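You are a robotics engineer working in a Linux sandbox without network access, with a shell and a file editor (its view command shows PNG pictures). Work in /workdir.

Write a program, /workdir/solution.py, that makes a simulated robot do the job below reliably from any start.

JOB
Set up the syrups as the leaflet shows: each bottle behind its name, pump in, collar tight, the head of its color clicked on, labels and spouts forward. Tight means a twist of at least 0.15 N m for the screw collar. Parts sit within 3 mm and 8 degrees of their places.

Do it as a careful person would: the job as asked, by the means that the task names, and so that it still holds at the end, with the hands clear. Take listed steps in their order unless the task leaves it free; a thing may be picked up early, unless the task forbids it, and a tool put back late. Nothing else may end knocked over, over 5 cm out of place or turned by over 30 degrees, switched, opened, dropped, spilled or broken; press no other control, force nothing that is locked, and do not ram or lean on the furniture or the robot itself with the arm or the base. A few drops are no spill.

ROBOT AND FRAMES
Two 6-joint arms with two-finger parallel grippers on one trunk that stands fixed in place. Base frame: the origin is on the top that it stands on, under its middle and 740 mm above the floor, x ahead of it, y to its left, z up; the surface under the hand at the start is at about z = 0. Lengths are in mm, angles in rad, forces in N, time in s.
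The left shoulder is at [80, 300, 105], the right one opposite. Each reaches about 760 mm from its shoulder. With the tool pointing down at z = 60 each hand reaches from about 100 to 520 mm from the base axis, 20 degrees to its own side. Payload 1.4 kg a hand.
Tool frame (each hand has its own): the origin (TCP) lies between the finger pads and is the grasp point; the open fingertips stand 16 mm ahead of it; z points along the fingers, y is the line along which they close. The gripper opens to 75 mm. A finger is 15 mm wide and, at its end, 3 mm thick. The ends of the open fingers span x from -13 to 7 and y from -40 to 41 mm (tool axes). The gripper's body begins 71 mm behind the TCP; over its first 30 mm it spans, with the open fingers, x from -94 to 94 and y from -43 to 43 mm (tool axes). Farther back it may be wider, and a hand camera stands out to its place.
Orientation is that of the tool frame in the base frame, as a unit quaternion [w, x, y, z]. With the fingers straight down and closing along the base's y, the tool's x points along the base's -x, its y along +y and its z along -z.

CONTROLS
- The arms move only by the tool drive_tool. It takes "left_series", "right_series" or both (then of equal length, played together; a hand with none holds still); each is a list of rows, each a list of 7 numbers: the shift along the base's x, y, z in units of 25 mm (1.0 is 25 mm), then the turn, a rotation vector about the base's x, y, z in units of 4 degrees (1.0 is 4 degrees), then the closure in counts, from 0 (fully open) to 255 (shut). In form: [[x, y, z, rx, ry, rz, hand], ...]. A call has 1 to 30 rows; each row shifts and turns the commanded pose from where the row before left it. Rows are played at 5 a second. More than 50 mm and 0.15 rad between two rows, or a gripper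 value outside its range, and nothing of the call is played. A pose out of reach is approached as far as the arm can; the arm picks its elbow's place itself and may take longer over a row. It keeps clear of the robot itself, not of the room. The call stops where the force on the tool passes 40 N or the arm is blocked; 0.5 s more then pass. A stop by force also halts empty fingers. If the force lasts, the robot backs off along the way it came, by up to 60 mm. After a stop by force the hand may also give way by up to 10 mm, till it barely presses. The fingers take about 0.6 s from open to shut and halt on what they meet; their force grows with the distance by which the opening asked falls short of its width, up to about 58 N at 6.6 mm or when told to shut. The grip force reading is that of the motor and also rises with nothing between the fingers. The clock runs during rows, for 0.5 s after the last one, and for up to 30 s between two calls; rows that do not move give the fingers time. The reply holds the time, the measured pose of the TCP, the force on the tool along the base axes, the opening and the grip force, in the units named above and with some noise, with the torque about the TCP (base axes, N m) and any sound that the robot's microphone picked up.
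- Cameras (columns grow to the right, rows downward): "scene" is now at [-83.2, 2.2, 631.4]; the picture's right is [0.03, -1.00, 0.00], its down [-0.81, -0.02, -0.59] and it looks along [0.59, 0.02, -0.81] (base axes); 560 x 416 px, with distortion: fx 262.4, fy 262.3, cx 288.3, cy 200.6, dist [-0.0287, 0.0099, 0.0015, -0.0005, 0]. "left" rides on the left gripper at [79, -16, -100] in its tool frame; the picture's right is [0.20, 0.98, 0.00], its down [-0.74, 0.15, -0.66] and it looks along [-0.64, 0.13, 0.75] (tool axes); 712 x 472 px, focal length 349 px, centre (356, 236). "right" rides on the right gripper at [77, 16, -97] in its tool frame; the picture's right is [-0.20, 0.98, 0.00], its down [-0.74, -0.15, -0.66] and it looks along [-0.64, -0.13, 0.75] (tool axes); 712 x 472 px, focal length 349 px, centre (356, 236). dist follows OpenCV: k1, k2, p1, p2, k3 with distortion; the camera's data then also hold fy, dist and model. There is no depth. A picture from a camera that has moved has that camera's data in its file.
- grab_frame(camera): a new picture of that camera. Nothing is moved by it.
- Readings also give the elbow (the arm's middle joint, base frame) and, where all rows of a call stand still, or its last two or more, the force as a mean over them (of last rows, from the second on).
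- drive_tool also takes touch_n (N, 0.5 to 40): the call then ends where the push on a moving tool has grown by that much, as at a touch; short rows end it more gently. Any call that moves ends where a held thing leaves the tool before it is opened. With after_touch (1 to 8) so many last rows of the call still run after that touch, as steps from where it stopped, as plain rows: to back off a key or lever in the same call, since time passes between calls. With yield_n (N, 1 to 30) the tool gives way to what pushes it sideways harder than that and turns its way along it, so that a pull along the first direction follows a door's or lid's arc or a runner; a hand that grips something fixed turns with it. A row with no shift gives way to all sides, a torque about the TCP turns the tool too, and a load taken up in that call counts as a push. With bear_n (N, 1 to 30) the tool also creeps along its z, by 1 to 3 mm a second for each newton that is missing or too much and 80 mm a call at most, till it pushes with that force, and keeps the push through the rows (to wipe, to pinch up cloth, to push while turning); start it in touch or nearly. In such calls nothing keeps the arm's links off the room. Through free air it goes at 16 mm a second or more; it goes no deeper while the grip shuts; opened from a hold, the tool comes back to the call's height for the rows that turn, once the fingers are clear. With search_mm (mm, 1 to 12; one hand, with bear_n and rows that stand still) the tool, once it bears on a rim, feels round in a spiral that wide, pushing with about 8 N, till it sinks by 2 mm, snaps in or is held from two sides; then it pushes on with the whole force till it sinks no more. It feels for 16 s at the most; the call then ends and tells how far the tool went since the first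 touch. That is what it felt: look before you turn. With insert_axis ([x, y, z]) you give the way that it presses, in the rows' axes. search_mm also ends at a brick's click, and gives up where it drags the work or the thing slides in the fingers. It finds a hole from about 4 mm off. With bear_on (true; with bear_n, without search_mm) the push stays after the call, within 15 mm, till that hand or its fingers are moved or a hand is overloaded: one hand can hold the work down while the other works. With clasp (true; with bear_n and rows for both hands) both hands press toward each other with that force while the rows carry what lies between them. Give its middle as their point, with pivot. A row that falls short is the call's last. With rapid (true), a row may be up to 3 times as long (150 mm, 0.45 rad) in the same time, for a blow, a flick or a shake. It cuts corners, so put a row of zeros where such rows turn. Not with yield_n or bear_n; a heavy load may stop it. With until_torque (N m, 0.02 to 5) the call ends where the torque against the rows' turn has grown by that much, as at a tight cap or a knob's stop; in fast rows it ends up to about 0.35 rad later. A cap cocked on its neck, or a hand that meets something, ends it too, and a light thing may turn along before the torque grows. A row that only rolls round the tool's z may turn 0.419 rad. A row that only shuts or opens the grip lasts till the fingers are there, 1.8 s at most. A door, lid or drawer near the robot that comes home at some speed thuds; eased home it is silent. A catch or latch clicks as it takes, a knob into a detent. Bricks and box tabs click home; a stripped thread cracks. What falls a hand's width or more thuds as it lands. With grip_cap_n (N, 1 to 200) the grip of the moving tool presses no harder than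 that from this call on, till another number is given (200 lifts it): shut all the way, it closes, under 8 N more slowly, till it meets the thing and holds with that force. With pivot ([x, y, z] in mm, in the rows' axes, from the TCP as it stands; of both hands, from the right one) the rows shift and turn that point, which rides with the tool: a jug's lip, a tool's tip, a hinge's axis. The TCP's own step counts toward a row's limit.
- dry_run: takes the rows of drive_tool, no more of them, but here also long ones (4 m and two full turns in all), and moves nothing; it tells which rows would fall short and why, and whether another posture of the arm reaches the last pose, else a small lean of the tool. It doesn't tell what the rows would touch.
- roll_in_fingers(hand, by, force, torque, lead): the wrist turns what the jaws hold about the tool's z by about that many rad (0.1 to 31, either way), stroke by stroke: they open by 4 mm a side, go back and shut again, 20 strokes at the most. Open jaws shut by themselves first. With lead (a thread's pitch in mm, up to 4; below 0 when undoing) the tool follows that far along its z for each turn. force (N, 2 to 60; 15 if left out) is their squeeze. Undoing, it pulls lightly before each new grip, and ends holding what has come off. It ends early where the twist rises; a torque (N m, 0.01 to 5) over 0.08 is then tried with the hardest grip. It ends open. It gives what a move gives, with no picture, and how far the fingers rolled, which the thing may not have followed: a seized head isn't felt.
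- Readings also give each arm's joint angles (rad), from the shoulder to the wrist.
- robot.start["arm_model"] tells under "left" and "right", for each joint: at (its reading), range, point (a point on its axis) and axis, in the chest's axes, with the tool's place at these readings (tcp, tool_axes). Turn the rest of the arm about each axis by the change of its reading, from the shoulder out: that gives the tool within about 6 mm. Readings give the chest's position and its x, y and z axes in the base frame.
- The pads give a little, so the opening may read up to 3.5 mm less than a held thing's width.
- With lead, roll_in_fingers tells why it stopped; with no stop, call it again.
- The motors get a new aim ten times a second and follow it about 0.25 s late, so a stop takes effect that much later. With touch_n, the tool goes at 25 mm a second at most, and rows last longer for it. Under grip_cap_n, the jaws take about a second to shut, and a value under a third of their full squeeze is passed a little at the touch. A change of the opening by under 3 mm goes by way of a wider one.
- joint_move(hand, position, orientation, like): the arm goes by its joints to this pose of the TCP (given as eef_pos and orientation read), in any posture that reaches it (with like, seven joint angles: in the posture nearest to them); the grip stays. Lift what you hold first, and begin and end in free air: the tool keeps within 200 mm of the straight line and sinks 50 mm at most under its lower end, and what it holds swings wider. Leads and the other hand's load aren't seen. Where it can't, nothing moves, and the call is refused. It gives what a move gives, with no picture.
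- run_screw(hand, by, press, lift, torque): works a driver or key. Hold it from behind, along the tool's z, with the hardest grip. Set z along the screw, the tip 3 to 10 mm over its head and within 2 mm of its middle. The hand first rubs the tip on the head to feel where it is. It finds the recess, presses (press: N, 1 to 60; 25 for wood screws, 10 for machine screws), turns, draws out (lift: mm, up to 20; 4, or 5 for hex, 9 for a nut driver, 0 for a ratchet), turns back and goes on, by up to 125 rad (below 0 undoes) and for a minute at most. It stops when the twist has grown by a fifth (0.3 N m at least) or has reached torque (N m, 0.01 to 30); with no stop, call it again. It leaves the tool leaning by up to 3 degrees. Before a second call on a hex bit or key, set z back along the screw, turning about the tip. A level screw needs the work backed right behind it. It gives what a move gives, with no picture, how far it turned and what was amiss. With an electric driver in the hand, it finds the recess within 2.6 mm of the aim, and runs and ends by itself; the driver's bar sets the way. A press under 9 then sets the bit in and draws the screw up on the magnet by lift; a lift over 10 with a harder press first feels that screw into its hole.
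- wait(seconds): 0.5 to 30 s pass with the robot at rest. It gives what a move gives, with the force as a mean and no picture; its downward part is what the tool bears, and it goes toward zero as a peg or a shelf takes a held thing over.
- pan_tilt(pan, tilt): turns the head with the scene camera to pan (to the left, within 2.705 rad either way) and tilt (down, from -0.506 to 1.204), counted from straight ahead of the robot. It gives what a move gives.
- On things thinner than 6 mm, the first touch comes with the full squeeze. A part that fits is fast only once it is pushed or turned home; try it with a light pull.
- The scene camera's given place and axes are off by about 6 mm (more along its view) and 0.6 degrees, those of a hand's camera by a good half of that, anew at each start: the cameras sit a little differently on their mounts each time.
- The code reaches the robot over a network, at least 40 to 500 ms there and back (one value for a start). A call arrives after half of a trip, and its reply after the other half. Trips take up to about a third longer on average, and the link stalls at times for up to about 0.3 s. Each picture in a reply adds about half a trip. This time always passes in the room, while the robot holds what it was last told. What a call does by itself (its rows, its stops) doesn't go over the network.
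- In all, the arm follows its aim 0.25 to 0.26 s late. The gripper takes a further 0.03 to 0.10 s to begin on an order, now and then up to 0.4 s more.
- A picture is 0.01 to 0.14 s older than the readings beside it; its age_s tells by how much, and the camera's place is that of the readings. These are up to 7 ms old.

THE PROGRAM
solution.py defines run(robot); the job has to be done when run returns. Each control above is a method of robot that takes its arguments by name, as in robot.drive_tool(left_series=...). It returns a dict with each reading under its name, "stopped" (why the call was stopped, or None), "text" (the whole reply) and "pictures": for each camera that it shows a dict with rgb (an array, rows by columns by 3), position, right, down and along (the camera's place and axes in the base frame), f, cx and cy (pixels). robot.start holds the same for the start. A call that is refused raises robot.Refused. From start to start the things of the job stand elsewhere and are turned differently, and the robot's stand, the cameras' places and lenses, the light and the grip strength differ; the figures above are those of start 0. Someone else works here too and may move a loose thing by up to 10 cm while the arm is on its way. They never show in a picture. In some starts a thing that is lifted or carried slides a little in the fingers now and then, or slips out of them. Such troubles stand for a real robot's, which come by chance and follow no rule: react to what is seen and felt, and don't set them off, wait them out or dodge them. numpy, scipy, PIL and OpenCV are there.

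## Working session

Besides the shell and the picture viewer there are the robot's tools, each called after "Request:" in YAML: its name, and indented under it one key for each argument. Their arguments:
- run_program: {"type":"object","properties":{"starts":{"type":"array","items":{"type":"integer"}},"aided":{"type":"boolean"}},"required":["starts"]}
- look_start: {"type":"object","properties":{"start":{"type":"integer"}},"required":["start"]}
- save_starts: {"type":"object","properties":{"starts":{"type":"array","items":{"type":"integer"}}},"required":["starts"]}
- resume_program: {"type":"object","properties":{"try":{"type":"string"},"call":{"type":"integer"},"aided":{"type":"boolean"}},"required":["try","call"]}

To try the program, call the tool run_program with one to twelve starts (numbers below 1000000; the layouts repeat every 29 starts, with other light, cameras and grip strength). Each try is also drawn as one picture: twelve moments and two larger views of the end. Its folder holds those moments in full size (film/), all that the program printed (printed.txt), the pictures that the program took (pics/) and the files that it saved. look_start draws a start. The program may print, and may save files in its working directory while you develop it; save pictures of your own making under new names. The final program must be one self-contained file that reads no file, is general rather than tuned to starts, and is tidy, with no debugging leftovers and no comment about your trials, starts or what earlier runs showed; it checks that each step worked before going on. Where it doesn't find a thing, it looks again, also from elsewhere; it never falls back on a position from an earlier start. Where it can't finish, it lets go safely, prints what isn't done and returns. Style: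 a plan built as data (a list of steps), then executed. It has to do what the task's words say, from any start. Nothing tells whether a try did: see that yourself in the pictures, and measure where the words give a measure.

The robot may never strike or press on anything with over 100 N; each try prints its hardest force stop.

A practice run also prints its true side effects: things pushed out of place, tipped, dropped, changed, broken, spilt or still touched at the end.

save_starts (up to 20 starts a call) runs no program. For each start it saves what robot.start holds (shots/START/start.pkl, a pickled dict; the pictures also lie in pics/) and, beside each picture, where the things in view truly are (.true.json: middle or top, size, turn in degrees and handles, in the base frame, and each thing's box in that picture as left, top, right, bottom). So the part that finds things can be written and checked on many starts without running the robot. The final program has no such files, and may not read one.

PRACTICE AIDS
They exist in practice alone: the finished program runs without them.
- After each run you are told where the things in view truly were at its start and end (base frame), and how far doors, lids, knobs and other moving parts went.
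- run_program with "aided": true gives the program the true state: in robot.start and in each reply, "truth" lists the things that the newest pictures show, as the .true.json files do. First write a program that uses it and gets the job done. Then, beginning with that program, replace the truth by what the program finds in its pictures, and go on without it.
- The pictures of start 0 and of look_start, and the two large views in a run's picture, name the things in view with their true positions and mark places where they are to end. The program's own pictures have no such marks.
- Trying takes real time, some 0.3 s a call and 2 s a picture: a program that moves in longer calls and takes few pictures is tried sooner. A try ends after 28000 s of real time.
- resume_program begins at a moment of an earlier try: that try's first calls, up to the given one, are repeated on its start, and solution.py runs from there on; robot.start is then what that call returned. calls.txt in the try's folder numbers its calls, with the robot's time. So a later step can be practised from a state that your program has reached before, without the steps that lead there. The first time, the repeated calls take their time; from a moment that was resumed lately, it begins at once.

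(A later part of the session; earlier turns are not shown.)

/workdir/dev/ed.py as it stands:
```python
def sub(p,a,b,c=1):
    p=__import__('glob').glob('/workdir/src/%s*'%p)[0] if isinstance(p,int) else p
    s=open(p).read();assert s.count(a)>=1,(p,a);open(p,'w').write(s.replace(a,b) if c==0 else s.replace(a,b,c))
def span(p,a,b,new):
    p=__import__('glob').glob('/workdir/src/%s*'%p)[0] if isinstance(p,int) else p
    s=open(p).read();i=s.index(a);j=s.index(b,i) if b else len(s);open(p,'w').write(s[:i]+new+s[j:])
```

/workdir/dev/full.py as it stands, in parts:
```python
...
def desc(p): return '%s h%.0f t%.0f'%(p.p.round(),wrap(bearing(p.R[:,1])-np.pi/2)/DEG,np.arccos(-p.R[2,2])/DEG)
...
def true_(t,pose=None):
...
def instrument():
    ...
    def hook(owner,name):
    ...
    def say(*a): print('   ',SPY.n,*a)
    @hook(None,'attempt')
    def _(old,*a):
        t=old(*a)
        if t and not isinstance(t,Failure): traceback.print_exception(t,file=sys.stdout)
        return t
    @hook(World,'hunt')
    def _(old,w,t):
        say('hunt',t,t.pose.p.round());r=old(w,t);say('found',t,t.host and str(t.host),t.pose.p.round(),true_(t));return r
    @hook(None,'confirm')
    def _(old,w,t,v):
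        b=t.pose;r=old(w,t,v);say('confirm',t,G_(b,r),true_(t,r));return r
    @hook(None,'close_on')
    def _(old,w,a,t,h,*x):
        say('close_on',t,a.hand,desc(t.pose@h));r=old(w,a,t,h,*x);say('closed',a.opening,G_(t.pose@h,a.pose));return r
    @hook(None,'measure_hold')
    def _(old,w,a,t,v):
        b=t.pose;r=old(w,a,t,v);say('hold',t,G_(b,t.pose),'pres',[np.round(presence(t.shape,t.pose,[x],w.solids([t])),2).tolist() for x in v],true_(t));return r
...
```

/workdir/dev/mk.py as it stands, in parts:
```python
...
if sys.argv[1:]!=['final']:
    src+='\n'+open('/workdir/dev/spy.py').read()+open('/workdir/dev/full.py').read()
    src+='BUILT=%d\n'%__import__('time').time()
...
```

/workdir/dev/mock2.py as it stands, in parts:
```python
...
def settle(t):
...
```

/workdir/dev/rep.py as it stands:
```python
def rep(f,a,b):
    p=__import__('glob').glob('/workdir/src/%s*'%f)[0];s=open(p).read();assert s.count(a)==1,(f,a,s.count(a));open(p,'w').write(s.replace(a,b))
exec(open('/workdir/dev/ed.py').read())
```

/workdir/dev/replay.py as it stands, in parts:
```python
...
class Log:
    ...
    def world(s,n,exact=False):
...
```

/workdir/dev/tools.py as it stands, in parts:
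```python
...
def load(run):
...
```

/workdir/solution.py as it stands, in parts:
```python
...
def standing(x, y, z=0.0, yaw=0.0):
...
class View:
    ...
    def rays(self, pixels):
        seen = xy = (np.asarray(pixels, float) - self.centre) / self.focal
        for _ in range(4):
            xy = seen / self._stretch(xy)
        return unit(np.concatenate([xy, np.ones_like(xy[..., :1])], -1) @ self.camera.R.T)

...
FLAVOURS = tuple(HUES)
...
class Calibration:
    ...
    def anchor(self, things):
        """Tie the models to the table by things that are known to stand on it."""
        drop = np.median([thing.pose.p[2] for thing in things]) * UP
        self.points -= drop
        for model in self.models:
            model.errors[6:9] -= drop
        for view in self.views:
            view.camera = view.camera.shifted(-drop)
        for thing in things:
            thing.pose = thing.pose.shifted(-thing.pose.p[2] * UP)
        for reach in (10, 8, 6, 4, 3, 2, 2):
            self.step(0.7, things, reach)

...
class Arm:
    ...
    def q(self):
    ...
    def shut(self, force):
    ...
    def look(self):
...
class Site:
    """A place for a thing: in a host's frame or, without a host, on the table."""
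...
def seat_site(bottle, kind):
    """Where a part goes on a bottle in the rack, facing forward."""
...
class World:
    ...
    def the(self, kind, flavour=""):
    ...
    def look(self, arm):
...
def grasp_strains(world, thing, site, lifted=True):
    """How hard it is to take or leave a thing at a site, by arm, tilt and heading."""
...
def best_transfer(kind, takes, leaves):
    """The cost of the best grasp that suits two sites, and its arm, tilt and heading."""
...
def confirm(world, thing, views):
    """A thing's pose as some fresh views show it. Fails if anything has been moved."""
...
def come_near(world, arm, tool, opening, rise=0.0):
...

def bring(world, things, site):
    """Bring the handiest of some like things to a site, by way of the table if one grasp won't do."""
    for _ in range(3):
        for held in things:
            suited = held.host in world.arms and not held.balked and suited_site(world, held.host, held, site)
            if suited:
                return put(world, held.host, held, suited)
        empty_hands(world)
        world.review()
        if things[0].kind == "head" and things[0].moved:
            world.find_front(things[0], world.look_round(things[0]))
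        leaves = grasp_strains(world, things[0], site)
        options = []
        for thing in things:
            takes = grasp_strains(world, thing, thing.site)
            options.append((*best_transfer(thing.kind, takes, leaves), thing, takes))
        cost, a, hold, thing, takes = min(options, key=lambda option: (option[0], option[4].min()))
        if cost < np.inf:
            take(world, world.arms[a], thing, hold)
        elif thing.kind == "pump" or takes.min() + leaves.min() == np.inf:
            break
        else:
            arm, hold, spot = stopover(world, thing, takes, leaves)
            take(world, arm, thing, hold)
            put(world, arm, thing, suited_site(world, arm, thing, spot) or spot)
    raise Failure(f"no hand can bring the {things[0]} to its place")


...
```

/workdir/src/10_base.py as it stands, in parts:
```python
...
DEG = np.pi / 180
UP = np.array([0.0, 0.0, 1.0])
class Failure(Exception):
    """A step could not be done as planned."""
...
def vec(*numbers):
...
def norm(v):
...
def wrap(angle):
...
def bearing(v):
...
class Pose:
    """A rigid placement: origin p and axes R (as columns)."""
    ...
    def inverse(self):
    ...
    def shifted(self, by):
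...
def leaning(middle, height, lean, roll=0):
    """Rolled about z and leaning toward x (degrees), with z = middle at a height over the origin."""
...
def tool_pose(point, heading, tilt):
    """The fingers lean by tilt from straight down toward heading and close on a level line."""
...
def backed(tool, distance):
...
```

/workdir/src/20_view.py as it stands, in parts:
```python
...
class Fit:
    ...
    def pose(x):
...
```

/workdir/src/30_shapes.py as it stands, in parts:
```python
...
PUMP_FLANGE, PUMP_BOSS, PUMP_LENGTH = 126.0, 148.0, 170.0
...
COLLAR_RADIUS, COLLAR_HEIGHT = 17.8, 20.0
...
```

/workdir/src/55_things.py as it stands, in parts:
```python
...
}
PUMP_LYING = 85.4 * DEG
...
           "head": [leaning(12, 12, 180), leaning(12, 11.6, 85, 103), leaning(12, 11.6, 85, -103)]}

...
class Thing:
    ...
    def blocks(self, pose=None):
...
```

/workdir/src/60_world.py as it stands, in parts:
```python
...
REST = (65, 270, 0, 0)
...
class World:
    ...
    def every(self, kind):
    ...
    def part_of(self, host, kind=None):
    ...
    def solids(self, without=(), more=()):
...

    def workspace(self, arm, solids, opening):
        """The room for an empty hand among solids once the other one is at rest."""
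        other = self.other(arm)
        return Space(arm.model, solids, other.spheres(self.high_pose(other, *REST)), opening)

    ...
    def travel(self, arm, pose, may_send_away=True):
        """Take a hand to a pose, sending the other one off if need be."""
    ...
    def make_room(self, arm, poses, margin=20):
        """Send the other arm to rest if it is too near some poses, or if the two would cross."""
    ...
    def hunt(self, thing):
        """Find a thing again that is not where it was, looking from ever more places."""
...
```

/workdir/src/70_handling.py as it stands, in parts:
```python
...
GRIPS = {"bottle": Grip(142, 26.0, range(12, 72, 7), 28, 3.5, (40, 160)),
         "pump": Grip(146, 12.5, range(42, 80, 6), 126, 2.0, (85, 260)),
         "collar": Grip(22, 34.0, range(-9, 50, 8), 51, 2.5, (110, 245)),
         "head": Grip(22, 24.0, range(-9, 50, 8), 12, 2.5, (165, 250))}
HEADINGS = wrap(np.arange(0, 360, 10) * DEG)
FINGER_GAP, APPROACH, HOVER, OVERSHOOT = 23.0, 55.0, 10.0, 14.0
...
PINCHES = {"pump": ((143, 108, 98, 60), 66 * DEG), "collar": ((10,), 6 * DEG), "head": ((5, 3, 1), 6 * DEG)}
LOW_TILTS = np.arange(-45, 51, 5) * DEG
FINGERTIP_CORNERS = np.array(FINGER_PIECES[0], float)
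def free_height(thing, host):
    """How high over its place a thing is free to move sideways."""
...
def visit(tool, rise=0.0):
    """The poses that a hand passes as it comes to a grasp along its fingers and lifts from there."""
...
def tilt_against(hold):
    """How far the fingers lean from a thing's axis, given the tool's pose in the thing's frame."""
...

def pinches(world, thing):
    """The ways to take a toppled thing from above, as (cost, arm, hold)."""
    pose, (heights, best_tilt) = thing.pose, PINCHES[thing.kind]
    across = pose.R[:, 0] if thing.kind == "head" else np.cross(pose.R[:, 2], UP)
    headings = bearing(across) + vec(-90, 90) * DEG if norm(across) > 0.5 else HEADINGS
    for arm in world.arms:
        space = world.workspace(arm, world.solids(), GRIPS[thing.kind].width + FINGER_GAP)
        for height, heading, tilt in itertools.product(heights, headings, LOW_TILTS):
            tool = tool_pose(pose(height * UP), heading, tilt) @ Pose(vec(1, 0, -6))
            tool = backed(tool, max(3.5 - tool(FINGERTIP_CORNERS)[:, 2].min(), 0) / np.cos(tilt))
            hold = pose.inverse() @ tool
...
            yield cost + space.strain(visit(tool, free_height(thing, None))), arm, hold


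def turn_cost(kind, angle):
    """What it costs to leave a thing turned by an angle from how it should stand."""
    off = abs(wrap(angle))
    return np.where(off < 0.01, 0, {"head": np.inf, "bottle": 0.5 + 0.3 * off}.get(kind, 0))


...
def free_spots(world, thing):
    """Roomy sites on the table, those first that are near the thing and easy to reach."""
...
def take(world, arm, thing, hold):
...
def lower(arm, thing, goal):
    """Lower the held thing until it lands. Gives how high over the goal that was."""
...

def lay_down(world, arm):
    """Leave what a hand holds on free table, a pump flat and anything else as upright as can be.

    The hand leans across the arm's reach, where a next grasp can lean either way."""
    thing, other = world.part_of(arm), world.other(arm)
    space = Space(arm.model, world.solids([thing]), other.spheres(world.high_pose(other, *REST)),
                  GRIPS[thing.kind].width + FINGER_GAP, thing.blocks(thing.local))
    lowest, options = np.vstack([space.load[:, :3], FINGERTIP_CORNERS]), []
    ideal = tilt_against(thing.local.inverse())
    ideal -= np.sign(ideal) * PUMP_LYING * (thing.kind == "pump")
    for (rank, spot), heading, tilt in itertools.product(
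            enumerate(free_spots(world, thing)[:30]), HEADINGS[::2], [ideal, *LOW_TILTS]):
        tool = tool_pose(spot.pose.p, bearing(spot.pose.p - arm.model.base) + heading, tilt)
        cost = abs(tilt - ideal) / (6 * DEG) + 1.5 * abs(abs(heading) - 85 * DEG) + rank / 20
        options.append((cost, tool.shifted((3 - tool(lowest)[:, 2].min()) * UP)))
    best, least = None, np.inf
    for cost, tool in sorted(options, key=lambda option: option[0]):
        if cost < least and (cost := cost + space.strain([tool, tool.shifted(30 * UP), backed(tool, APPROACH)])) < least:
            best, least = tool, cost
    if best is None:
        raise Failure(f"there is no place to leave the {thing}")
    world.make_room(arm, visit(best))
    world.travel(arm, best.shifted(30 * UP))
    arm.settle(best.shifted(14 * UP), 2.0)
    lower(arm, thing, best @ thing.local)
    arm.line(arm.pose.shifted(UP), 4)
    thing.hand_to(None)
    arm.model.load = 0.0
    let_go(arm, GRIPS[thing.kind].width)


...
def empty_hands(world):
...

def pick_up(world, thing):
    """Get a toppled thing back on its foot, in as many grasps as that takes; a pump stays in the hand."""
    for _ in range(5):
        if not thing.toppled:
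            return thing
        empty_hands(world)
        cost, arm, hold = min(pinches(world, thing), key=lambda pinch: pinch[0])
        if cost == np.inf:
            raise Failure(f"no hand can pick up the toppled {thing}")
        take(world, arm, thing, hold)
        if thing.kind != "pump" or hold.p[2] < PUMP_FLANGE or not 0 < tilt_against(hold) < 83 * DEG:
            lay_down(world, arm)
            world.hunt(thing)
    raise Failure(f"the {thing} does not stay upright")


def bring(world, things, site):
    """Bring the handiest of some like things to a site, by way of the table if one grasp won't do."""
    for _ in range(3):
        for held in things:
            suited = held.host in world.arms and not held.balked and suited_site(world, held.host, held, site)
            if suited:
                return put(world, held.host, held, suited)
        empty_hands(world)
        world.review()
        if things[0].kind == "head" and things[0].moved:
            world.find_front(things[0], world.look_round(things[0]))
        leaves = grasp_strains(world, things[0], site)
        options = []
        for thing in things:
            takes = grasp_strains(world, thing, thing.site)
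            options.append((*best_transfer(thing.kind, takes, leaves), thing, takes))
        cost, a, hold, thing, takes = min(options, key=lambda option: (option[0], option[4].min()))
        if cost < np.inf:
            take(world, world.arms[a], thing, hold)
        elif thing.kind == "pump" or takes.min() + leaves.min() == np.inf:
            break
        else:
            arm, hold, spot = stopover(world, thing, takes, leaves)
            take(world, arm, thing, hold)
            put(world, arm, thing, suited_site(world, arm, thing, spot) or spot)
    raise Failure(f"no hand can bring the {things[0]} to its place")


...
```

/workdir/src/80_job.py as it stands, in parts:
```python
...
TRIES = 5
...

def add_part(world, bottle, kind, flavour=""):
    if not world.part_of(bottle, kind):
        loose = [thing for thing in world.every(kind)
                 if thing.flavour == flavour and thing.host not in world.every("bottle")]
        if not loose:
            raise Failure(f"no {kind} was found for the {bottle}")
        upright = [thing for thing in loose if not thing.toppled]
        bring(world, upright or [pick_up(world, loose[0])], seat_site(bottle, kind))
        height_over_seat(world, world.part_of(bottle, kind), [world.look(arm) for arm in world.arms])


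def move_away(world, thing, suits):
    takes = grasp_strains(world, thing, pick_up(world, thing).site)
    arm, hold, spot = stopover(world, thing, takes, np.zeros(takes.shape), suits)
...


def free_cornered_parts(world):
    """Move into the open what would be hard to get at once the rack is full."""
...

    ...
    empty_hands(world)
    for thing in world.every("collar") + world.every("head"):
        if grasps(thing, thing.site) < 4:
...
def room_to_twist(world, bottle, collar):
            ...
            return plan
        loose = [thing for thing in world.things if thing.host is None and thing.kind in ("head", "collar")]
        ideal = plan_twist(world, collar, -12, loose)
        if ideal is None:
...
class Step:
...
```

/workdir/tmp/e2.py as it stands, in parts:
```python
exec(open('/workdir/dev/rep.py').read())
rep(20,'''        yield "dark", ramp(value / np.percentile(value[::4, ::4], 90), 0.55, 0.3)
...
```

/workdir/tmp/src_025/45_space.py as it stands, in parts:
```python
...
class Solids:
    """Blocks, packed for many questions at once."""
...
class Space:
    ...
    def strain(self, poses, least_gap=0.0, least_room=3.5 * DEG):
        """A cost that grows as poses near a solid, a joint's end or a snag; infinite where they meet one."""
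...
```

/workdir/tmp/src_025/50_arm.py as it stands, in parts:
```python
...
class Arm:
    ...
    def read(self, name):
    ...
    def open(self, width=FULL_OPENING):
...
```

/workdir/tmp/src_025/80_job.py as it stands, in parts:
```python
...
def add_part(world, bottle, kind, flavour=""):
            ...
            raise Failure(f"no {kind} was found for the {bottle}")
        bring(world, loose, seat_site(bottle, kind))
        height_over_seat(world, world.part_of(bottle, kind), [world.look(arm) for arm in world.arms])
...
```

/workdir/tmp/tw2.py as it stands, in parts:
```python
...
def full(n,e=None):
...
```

```bash
cd /workdir; cat > tmp/e3.py <<'E'
exec(open('/workdir/dev/rep.py').read())
span(70,'def pinches(','def turn_cost','''def best_pinch(world, thing, pose):
    """The cost of the best way to take a thing that lies toppled in a pose, and its arm and hold."""
    (heights, best_tilt), options = PINCHES[thing.kind], []
    across = pose.R[:, 0] if thing.kind == "head" else np.cross(pose.R[:, 2], UP)
    headings = bearing(across) + vec(-90, 90) * DEG if norm(across) > 0.5 else HEADINGS[::2]
    for arm in world.arms:
        space = world.workspace(arm, world.solids([thing], thing.blocks(pose)), GRIPS[thing.kind].width + FINGER_GAP)
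        for height, heading, tilt in itertools.product(heights, headings, LOW_TILTS):
            tool = tool_pose(pose(height * UP), heading, tilt) @ Pose(vec(1, 0, -6))
            tool = backed(tool, max(3.5 - tool(FINGERTIP_CORNERS)[:, 2].min(), 0) / np.cos(tilt))
            hold = pose.inverse() @ tool
            cost = abs(wrap(tilt_against(hold) - best_tilt)) / (12 * DEG) + (heights[0] - height) / 4
            options.append((cost + space.strain(visit(tool, free_height(thing, None))), arm, hold))
    return min(options, key=lambda option: option[0])


def best_release(world, arm, thing):
    """The tool pose for leaving a held thing on free table: a pump flat, anything else as upright as can be.

    What may not come to stand is left so that a next grasp does better."""
    space = world.workspace(arm, world.solids([thing]), GRIPS[thing.kind].width + FINGER_GAP, thing.blocks(thing.local))
    lowest, against = np.vstack([space.load[:, :3], FINGERTIP_CORNERS]), tilt_against(thing.local.inverse())
    flat = against - np.sign(against) * LYING * DEG
    ideal = flat if thing.kind == "pump" else against

    def landing(point, heading, tilt):
        tool = tool_pose(point, heading, tilt)
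        return tool.shifted((3 - tool(lowest)[:, 2].min()) * UP)

    best, least, count = None, np.inf, 0
    for spot, heading in itertools.product(free_spots(world, thing)[:80:2], HEADINGS[::3]):
        for tilt in sorted([ideal, *LOW_TILTS], key=lambda tilt: abs(tilt - ideal))[:8]:
            tool = landing(spot.pose.p, heading, tilt)
            cost = abs(tilt - ideal) / (8 * DEG) + space.strain([tool, tool.shifted(30 * UP), backed(tool, APPROACH)])
            if cost < least and thing.kind in PINCHES and abs(tilt - against) > 22 * DEG:
                lying = landing(spot.pose.p, heading, flat) @ thing.local
                cost, count = cost + min(best_pinch(world, thing, lying)[0], 20), count + 1
            if cost < least:
                best, least = tool, cost
            if cost < np.inf:
                break
        if count == 60:
            break
    return best


''')
span(70,'def lay_down(','    world.make_room(arm, visit(best))','''def lay_down(world, arm):
    """Lower what a hand holds onto free table, by touch alone, and let go of it."""
    thing = world.part_of(arm)
    tool = best_release(world, arm, thing)
    if tool is None:
        raise Failure(f"there is no place to leave the {thing}")
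''')
rep(70,'''visit(best))
    world.travel(arm, best.shifted(30 * UP))
    arm.settle(best.shifted(14 * UP), 2.0)
    lower(arm, thing, best @ thing.local)''','''visit(tool))
    world.travel(arm, tool.shifted(30 * UP))
    arm.settle(tool.shifted(14 * UP), 2.0)
    lower(arm, thing, tool @ thing.local)''')
rep(55,'''PUMP_LYING = 85.4 * DEG
TOPPLED = {"pump": [leaning(100, 11, PUMP_LYING / DEG)], "collar": [leaning(10, COLLAR_RADIUS, 90)],
           "head": [leaning(12, 12, 180), leaning(12, 11.6, 85, 103), leaning(12, 11.6, 85, -103)]}''','''LYING = 85.3    # the lean of a pump or a head on its side, in degrees
TOPPLED = {"pump": [leaning(100, 11, LYING)], "collar": [leaning(10, COLLAR_RADIUS, 90)],
           "head": [leaning(12, 12, 180), leaning(12, 11.6, LYING, 103), leaning(12, 11.6, LYING, -103)]}''')
rep(60,'''    def workspace(self, arm, solids, opening):
        """The room for an empty hand among solids once the other one is at rest."""''','''    def workspace(self, arm, solids, opening, load=()):
        """The room for a hand among solids once the other one is at rest."""''')
rep(60,'*REST)), opening)','*REST)), opening, load)')
span(70,'def pick_up(','def bring(','')
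rep(80,'''def add_part(''','''def loose_parts(world):
    return [thing for thing in world.every("collar") + world.every("head") if not (thing.host or thing.toppled)]


def pick_up(world, thing):
    """Get a toppled thing back on its foot, in as many grasps as that takes; a pump stays in the hand."""
    def distance(place):
        return Solids(thing.blocks()).distance([place.pose(10 * UP)])[0]

    for _ in range(6):
        if not thing.toppled:
            return thing
        empty_hands(world)
        cost, arm, hold = best_pinch(world, thing, thing.pose)
        neighbours = [part for part in loose_parts(world) if distance(part) < 70]
        if cost < np.inf:
            take(world, arm, thing, hold)
            if thing.kind != "pump" or hold.p[2] < PUMP_FLANGE or not 0 < tilt_against(hold) < 83 * DEG:
                lay_down(world, arm)
                world.hunt(thing)
        elif neighbours:
            move_away(world, min(neighbours, key=distance), lambda site: distance(site) > 110)
        else:
            break
    raise Failure(f"the toppled {thing} cannot be set upright")


def add_part(''')
rep(80,'pick_up(world, thing).site)','thing.site)')
rep(80,'''        loose = [thing for thing in world.things if thing.host is None and thing.kind in ("head", "collar")]
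''','''        loose = loose_parts(world)
''')
rep(80,'for thing in world.every("collar") + world.every("head"):','for thing in loose_parts(world):')
E
python tmp/e3.py; (python dev/mock2.py 1 5 9 > tmp/m1.txt 2>&1 & python dev/mock2.py 3 12 17 > tmp/m2.txt 2>&1; wait); cat tmp/m1.txt tmp/m2.txt | grep -v Runtime | cut -c1-170 | head -70
```

```text
1 pump 0 [362. 235.] lean 85 dir 172  l-85/144 lean85 l65/145 OK 31s
1 pump 1 [143.  78.] lean 85 dir 33  l65/145 OK 2s
1 pump 2 [259. 248.] lean 85 dir -73  l100/105 lean86 l65/145 OK 34s
1 collar 0 [ 301. -138.] lean 90 dir -164  r-45/15 lean1 r39/22 OK 9s
1 collar 1 [227. 132.] lean 180 dir 33  r-130/2 lean95 l-40/15 lean1 l39/22 OK 23s
1 collar 2 [285. 163.] lean 90 dir -73  r-60/14 lean15 l39/22 OK 7s
1 head 0 [142. 236.] lean 180 dir 35  r-130/2 lean90 l-35/16 lean0 l7/22 l47/22 OK 50s
1 head 1 [ 300. -144.] lean 85 dir 152  l-35/16 lean2 l47/22 OK 7s
1 head 2 [179.  12.] lean 85 dir 117  l-45/14 lean5 l47/22 OK 8s
5 pump 0 [156. 158.] lean 85 dir 21  l65/145 OK 2s
5 pump 1 [452. 291.] lean 85 dir -154 behind r-35/149 lean86 l65/145 OK 28s
5 pump 2 [135. 169.] lean 85 dir -12  r115/139 lean85 l65/145 OK 41s
5 collar 0 [253. 161.] lean 90 dir -67  l120/6 lean70 r-45/15 lean6 r31/22 OK 17s
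5 collar 1 [363. 246.] lean 180 dir -154 behind l140/-0 lean89 l60/12 lean10 l47/22 OK 16s
5 collar 2 [222. 150.] lean 90 dir -12  l23/22 l100/8 lean50 l39/22 OK 18s
5 head 0 [283. 170.] lean 180 dir 52  l-145/1 lean110 l50/11 lean2 l15/22 l47/22 OK 37s
5 head 1 [389.  58.] lean 85 dir -29 behind the toppled raspberry head cannot be set upright 0s
5 head 2 [ 172. -103.] lean 85 dir 113  l-35/16 lean1 l7/22 l47/22 OK 15s
9 pump 0 [194. 284.] lean 85 dir -121  l65/145 lean85 l72/146 OK 43s
9 pump 1 [ 318. -301.] lean 85 dir 107  r65/145 OK 3s
9 pump 2 [292.  84.] lean 85 dir 33  l80/143 OK 2s
9 collar 0 [147. 208.] lean 90 dir -121  l-85/12 lean41 r39/22 OK 18s
9 collar 1 [ 140. -130.] lean 180 dir -134  l-130/2 lean85 r-40/15 lean1 r39/22 OK 22s
9 collar 2 [367. 132.] lean 90 dir 33  l75/11 lean25 r39/22 OK 12s
9 head 0 [174. 121.] lean 180 dir -1  r-130/2 lean90 l-35/16 lean1 l15/22 r39/22 OK 40s
9 head 1 [318. 225.] lean 85 dir -53  l70/7 lean21 l7/22 l47/22 OK 9s
9 head 2 [188. 189.] lean 85 dir 107  l-80/8 lean35 r-35/16 lean1 l15/22 r39/22 OK 35s
3 pump 0 [280.   9.] lean 85 dir -89  l95/141 lean86 l65/145 OK 43s
3 pump 1 [310. -15.] lean 85 dir 175  r70/144 OK 3s
3 pump 2 [227. 214.] lean 85 dir 20  l75/144 OK 2s
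3 collar 0 [281. -81.] lean 90 dir -89  l95/8 lean44 l39/22 OK 17s
3 collar 1 [ 184. -109.] lean 180 dir 154  l-130/2 lean85 r-50/15 lean10 l39/22 OK 24s
3 collar 2 [311. 246.] lean 90 dir 20  l75/11 lean31 r47/22 OK 14s
3 head 0 [198. 114.] lean 180 dir 119  l140/-0 lean90 r-35/16 lean1 l15/22 l47/22 OK 38s
3 head 1 [ 231. -180.] lean 85 dir -55  r-65/10 lean20 l39/22 OK 8s
3 head 2 [328.  80.] lean 85 dir 128  l-35/16 lean1 l7/22 l47/22 OK 15s
12 pump 0 [ 368. -271.] lean 85 dir 90 behind r70/144 OK 3s
12 pump 1 [441. -29.] lean 85 dir -115 behind l130/137 lean86 l65/145 OK 40s
12 pump 2 [ 118. -136.] lean 85 dir -65  r65/145 OK 3s
12 collar 0 [158.  85.] lean 90 dir -114  r-50/15 lean10 r31/22 OK 10s
12 collar 1 [ 399. -119.] lean 180 dir -115 behind l-130/2 lean86 l50/13 lean1 r39/22 OK 18s
12 collar 2 [ 225. -256.] lean 90 dir -104  r50/13 lean1 l39/22 OK 8s
12 head 0 [ 286. -251.] lean 180 dir 66  r135/0 lean85 l-35/16 lean3 l39/22 OK 24s
12 head 1 [ 250. -179.] lean 85 dir -90  r-40/15 lean1 r-1/22 r47/22 OK 10s
12 head 2 [ 154. -106.] lean 85 dir -158  r-40/15 lean1 r7/22 r47/22 OK 12s
17 pump 0 [218. 236.] lean 85 dir -143  l80/143 OK 2s
17 pump 1 [187. 145.] lean 85 dir 25  l65/145 OK 3s
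17 pump 2 [ 87. -70.] lean 85 dir -21  l105/140 lean85 l65/145 OK 39s
17 collar 0 [147. 182.] lean 90 dir -143  l-75/13 lean30 l39/22 OK 14s
17 collar 1 [213.  72.] lean 180 dir -123  l140/-0 lean89 r-45/15 lean1 r31/22 OK 20s
17 collar 2 [ 146. -236.] lean 90 dir -118  l130/5 lean79 r-40/15 lean2 l39/22 OK 19s
17 head 0 [154. 103.] lean 180 dir 13  r-145/1 lean116 l-60/11 lean16 l47/22 OK 29s
17 head 1 [183. 143.] lean 85 dir -146  l60/9 lean10 l39/22 OK 7s
17 head 2 [ 322. -270.] lean 85 dir -144  the toppled raspberry head cannot be set upright 0s
```

```bash
cd /workdir; cat > tmp/e4.py <<'E'
exec(open('/workdir/dev/rep.py').read())
s=open('/workdir/src/80_job.py').read()
a=s[s.index('def loose_parts('):s.index('def add_part(')];b=s[s.index('def move_away('):s.index('def free_cornered_parts(')]
rep(80,a,'');rep(80,b,'')
rep(70,'def bring(world, things, site):',b+a+'def bring(world, things, site):')
rep(70,'''            return thing
        empty_hands(world)''','''            return
        empty_hands(world)''')
rep(80,'''        upright = [thing for thing in loose if not thing.toppled]
        bring(world, upright or [pick_up(world, loose[0])], seat_site(bottle, kind))''','''        bring(world, loose, seat_site(bottle, kind))''')
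rep(70,'''    for _ in range(3):
        for held in things:''','''    for _ in range(4):
        for held in things:''')
rep(70,'''        if things[0].kind == "head" and things[0].moved:''','''        upright = [thing for thing in things if not thing.toppled]
        if not upright:
            pick_up(world, things[0])
            continue
        if things[0].kind == "head" and things[0].moved:''')
rep(70,'''        for thing in things:
            takes =''','''        for thing in upright:
            takes =''')
E
python tmp/e4.py; cat >> dev/full.py <<'E'
E
python - <<'E'
exec(open('/workdir/dev/rep.py').read())
sub('/workdir/dev/full.py',"    @hook(None,'confirm')","""    @hook(World,'lying_places')
    def _(old,w,t,rests,v,wi):
        r=list(old(w,t,rests,v,wi))
        if rests: say('lying',len(v),wi,*['%.2f l%.0f d%.0f %s'%(s,q.lean/DEG,bearing(q.R[:,2])/DEG,q.p.round()) for s,q in sorted(r,key=lambda e:-e[0])[:3]])
        return r
    @hook(None,'best_release')
    def _(old,w,a,t):
        r=old(w,a,t);say('release',r and (desc(r),round((r@t.local).lean/DEG)));return r
    @hook(None,'confirm')""")
E
cat > dev/extra2.py <<'E'

plan0,run1=make_plan,run
def run(robot):
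    global make_plan
    k=int(abs(robot.start['pictures']['scene']['position'][0])*100);rnd=np.random.default_rng(k);fl=FLAVOURS[k%4];D={}
    def drop(w,kind,i):
        t=D[kind,i]=w.every(kind)[i];s=grasp_strains(w,t,t.site);b=w.the('bottle',fl)
        far=Site(None,w.the('rack').pose@standing(-100,rnd.uniform(-120,120),150 if kind=='pump' else 190))
        c,a,h=best_transfer('collar' if kind=='head' else kind,s,grasp_strains(w,t,far,False));A=w.arms[a]
        take(w,A,t,h)
        for hd in rnd.permutation(HEADINGS):
            tool=tool_pose(far.pose.p+GRIPS[kind].height*UP,hd,tilt_against(h)+(0 if kind=='pump' else rnd.uniform(40,80)*DEG))
            if w.space(A).strain([tool],10)<9: break
        w.travel(A,tool);A.open(GRIPS[kind].width+22);A.shut(45);raise Failure('dropped on purpose')
    def fix(w,kind,i):
        t=D[kind,i]
        if t not in w.things: return print('The thing is lost')
        if kind=='pump': bring(w,[t],seat_site(w.the('bottle',fl),'pump'))
        else:
            pick_up(w,t)
            if kind=='collar' and t.host is None:
                s=grasp_strains(w,t,t.site);c,a,h=best_transfer(kind,s,s);come_near(w,w.arms[a],t.pose@h,57);confirm(w,t,[w.look(w.arms[a])])
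        print('RESULT',t,true_(t))
    def make_plan():
        P=[s for s in plan0() if fl in s.text][:1]
        for j,(kind,i) in enumerate([('pump',1),('collar',0),('head',1),('collar',2),('head',3)]):
            P+=[Step(20+2*j,'drop %s %d'%(kind,i),partial(drop,kind=kind,i=i),tries=TRIES-1,needed=False),Step(21+2*j,'fix %s %d'%(kind,i),partial(fix,kind=kind,i=i),tries=TRIES-3)]
        return P
    run1(robot)
E
python dev/mk.py; cat dev/extra2.py >> solution.py; python -c "import ast;ast.parse(open('solution.py').read())"; python -m pyflakes solution.py 2>&1 | head; timeout 100 python dev/mock2.py 9 | head -2
```

```text
python3.13: No module named pyflakes
9 pump 0 [194. 284.] lean 85 dir -121  l65/145 lean85 l65/145 lean84 l65/145 OK 72s
9 pump 1 [ 318. -301.] lean 85 dir 107  r65/145 OK 2s
Traceback (most recent call last):
  File "/workdir/dev/mock2.py", line 34, in <module>
    for k in range(3): case(n,kind,k)
                       ~~~~^^^^^^^^^^
  File "/workdir/dev/mock2.py", line 31, in case
    print(n,kind,k,p0.p.round()[:2],'lean %.0f dir %.0f'%(p0.lean/DEG,bearing(p0.R[:,2])/DEG),'behind'*bool(rack.pose.inverse()(p0.p)[0]>0),*log,tr or 'OK','%.0fs'%(time.time()-t0),flush=True)
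    ~~~~~^^^^^^^^^^^^^^^^^^^^^^^^^^^^^^^^^^^^^^^^^^^^^^^^^^^^^^^^^^^^^^^^^^^^^^^^^^^^^^^^^^^^^^^^^^^^^^^^^^^^^^^^^^^^^^^^^^^^^^^^^^^^^^^^^^^^^^^^^^^^^^^^^^^^^^^^^^^^^^^^^^^^^^^^^^^^^^^^^^^^^^^
BrokenPipeError: [Errno 32] Broken pipe
Exception ignored on flushing sys.stdout:
BrokenPipeError: [Errno 32] Broken pipe
```

Request:
run_program:
  starts: [1,9,12,17]
  aided: true

```text
start 1: the program ran to its end; ended at 1953 s after 698 calls; force stops 1, the hardest at 40 N; side effects: none; picture: runs/026_start1/film.png
truly, at the start (base frame, mm): lemon syrup bottle middle [383.0, 437.0, 78.0], turned 96.0 degrees; syrup pump middle [543.0, -297.0, 94.0], turned -102.0 degrees; raspberry syrup bottle middle [427.0, 336.0, 78.0], turned -73.0 degrees; syrup pump middle [532.0, -346.0, 94.0], turned -102.0 degrees; mint syrup bottle middle [503.0, 140.0, 78.0], turned -89.0 degrees; syrup pump middle [522.0, -395.0, 94.0], turned -102.0 degrees; lavender syrup bottle middle [311.0, 209.0, 78.0], turned 166.0 degrees; syrup pump middle [512.0, -444.0, 94.0], turned -102.0 degrees; screw collar middle [343.0, -252.0, 10.0], turned -66.0 degrees; pump head middle [248.0, -97.0, 12.0], turned -106.0 degrees; screw collar middle [279.0, -287.0, 10.0], turned -71.0 degrees; pump head middle [271.0, 92.0, 12.0], turned -60.0 degrees; screw collar middle [426.0, -296.0, 10.0], turned -87.0 degrees; pump head middle [244.0, -198.0, 12.0], turned -59.0 degrees; screw collar middle [397.0, -397.0, 10.0], turned 5.0 degrees; pump head middle [252.0, -23.0, 12.0], turned -126.0 degrees
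truly, at the end (base frame, mm): 
Could not drop pump 1: dropped on purpose.
Could not fix pump 1: the pump is not where it should be.
Could not fix pump 1: the pump is not where it should be.
Could not fix pump 1: the pump is not where it should be.
Could not drop collar 0: dropped on purpose.
The lemon head has been moved.
Could not fix collar 0: things have been moved.
Could not fix collar 0: the collar is not where it should be.

start 9: the program ran to its end; ended at 965 s after 450 calls; force stops 1, the hardest at 44 N; side effects: none; picture: runs/026_start9/film.png
truly, at the start (base frame, mm): lemon syrup bottle middle [590.0, 245.0, 78.0], turned -135.0 degrees; syrup pump middle [503.0, -391.0, 94.0], turned -81.0 degrees; raspberry syrup bottle middle [379.0, 211.0, 78.0], turned -69.0 degrees; syrup pump middle [511.0, -441.0, 94.0], turned -81.0 degrees; mint syrup bottle middle [491.0, -1.0, 78.0], turned -92.0 degrees; syrup pump middle [520.0, -490.0, 94.0], turned -81.0 degrees; lavender syrup bottle middle [312.0, 125.0, 78.0], turned -68.0 degrees; syrup pump middle [528.0, -539.0, 94.0], turned -81.0 degrees; screw collar middle [406.0, -351.0, 10.0], turned -74.0 degrees; pump head middle [257.0, -226.0, 12.0], turned -77.0 degrees; screw collar middle [305.0, -433.0, 10.0], turned 17.0 degrees; pump head middle [252.0, -50.0, 12.0], turned -118.0 degrees; screw collar middle [252.0, -361.0, 10.0], turned 94.0 degrees; pump head middle [314.0, -354.0, 12.0], turned 2.0 degrees; screw collar middle [267.0, -576.0, 10.0], turned -84.0 degrees; pump head middle [270.0, -107.0, 12.0], turned -92.0 degrees
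truly, at the end (base frame, mm): lemon syrup bottle middle [590.0, 245.0, 78.0], turned -135.0 degrees; syrup pump middle [503.0, -391.0, 94.0], turned -81.0 degrees; raspberry syrup bottle middle [379.0, 211.0, 78.0], turned -69.0 degrees; syrup pump middle [386.0, -180.0, 130.0], turned -60.0 degrees; mint syrup bottle middle [385.0, -180.0, 94.0], turned -93.0 degrees; syrup pump middle [520.0, -490.0, 94.0], turned -81.0 degrees; lavender syrup bottle middle [312.0, 125.0, 78.0], turned -68.0 degrees; syrup pump middle [528.0, -539.0, 94.0], turned -81.0 degrees; screw collar middle [406.0, -351.0, 10.0], turned -74.0 degrees; pump head middle [258.0, -230.0, 12.0], turned -66.0 degrees; screw collar middle [305.0, -433.0, 10.0], turned 17.0 degrees; pump head middle [145.0, -42.0, 9.0], turned -78.0 degrees; screw collar middle [252.0, -361.0, 10.0], turned 94.0 degrees; pump head middle [364.0, -411.0, 12.0], turned 10.0 degrees; screw collar middle [443.0, 492.0, 10.0], turned -15.0 degrees; pump head middle [164.0, -170.0, 12.0], turned -10.0 degrees
Could not drop pump 1: a pose is out of the right arm's reach.
The mint head has been moved.
Could not drop collar 0: things have been moved.
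Could not drop head 1: dropped on purpose.
The lavender head has been moved.
Could not fix head 1: things have been moved.
The lavender head has been moved.
Could not fix head 1: things have been moved.

start 12: the program ran to its end; ended at 843 s after 390 calls; force stops 0; side effects: none; picture: runs/026_start12/film.png
truly, at the start (base frame, mm): lemon syrup bottle middle [465.0, 425.0, 78.0], turned 47.0 degrees; syrup pump middle [421.0, -243.0, 94.0], turned -103.0 degrees; raspberry syrup bottle middle [305.0, 327.0, 78.0], turned -116.0 degrees; syrup pump middle [409.0, -292.0, 94.0], turned -113.0 degrees; mint syrup bottle middle [382.0, 138.0, 78.0], turned -85.0 degrees; syrup pump middle [398.0, -340.0, 94.0], turned -103.0 degrees; lavender syrup bottle middle [362.0, 244.0, 78.0], turned -107.0 degrees; syrup pump middle [386.0, -389.0, 94.0], turned -103.0 degrees; screw collar middle [217.0, -243.0, 10.0], turned 4.0 degrees; pump head middle [125.0, -26.0, 12.0], turned -73.0 degrees; screw collar middle [274.0, -210.0, 10.0], turned -73.0 degrees; pump head middle [147.0, 128.0, 12.0], turned -95.0 degrees; screw collar middle [212.0, -322.0, 10.0], turned -104.0 degrees; pump head middle [172.0, -144.0, 12.0], turned -68.0 degrees; screw collar middle [284.0, -414.0, 10.0], turned -80.0 degrees; pump head middle [116.0, 56.0, 12.0], turned -120.0 degrees
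truly, at the end (base frame, mm): lemon syrup bottle middle [465.0, 425.0, 78.0], turned 47.0 degrees; syrup pump middle [421.0, -243.0, 94.0], turned -103.0 degrees; raspberry syrup bottle middle [305.0, 327.0, 78.0], turned -116.0 degrees; syrup pump middle [286.0, -30.0, 130.0], turned -31.0 degrees; mint syrup bottle middle [285.0, -31.0, 94.0], turned -89.0 degrees; syrup pump middle [398.0, -340.0, 94.0], turned -103.0 degrees; lavender syrup bottle middle [362.0, 244.0, 78.0], turned -107.0 degrees; syrup pump middle [387.0, -389.0, 94.0], turned -103.0 degrees; screw collar middle [217.0, 93.0, 20.0], turned -55.0 degrees; pump head middle [125.0, -26.0, 12.0], turned -73.0 degrees; screw collar middle [274.0, -210.0, 10.0], turned -73.0 degrees; pump head middle [188.0, 82.0, 12.0], turned 160.0 degrees; screw collar middle [332.0, -480.0, 10.0], turned 16.0 degrees; pump head middle [172.0, -144.0, 12.0], turned -68.0 degrees; screw collar middle [284.0, -414.0, 10.0], turned -80.0 degrees; pump head middle [368.0, 373.0, 12.0], turned -38.0 degrees
Could not drop pump 1: dropped on purpose.
Could not drop collar 0: dropped on purpose.
Could not drop head 1: dropped on purpose.
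Could not drop collar 2: the right arm has no free way.
Could not drop head 3: dropped on purpose.
All four syrups are set up.

start 17: the program ran to its end; ended at 736 s after 319 calls; force stops 0; side effects: none; picture: runs/026_start17/film.png
truly, at the start (base frame, mm): lemon syrup bottle middle [403.0, 305.0, 78.0], turned 107.0 degrees; syrup pump middle [474.0, -370.0, 94.0], turned -87.0 degrees; raspberry syrup bottle middle [390.0, 215.0, 78.0], turned -65.0 degrees; syrup pump middle [477.0, -420.0, 94.0], turned -87.0 degrees; mint syrup bottle middle [438.0, 102.0, 78.0], turned -81.0 degrees; syrup pump middle [479.0, -470.0, 94.0], turned -87.0 degrees; lavender syrup bottle middle [354.0, 127.0, 78.0], turned -102.0 degrees; syrup pump middle [482.0, -520.0, 94.0], turned -87.0 degrees; screw collar middle [438.0, -182.0, 10.0], turned -92.0 degrees; pump head middle [175.0, -130.0, 12.0], turned -96.0 degrees; screw collar middle [213.0, -279.0, 10.0], turned -113.0 degrees; pump head middle [171.0, 26.0, 12.0], turned -147.0 degrees; screw collar middle [189.0, -421.0, 10.0], turned -83.0 degrees; pump head middle [177.0, -219.0, 12.0], turned -68.0 degrees; screw collar middle [260.0, -411.0, 10.0], turned -56.0 degrees; pump head middle [175.0, -44.0, 12.0], turned -74.0 degrees
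truly, at the end (base frame, mm): lemon syrup bottle middle [335.0, 30.0, 94.0], turned 14.0 degrees; syrup pump middle [475.0, -370.0, 94.0], turned -87.0 degrees; raspberry syrup bottle middle [390.0, 215.0, 78.0], turned -65.0 degrees; syrup pump middle [334.0, 30.0, 130.0], turned 82.0 degrees; mint syrup bottle middle [438.0, 102.0, 78.0], turned -81.0 degrees; syrup pump middle [479.0, -470.0, 94.0], turned -87.0 degrees; lavender syrup bottle middle [354.0, 127.0, 78.0], turned -102.0 degrees; syrup pump middle [482.0, -520.0, 94.0], turned -87.0 degrees; screw collar middle [410.0, -225.0, 10.0], turned -96.0 degrees; pump head middle [175.0, -130.0, 12.0], turned -96.0 degrees; screw collar middle [213.0, -279.0, 10.0], turned -113.0 degrees; pump head middle [171.0, 26.0, 12.0], turned -144.0 degrees; screw collar middle [185.0, -421.0, 10.0], turned -84.0 degrees; pump head middle [180.0, -219.0, 12.0], turned -65.0 degrees; screw collar middle [260.0, -411.0, 10.0], turned -56.0 degrees; pump head middle [175.0, -44.0, 12.0], turned -74.0 degrees
Could not drop pump 1: dropped on purpose.
Could not fix pump 1: the right arm was stopped: something holds the hand back.
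Could not fix pump 1: the pump is not where it should be.
The collar has been moved.
Could not drop collar 0: things have been moved.
Could not drop head 1: the right arm has no free way.
Could not drop collar 2: the right arm has no free way.
Could not drop head 3: the right arm has no free way.
```

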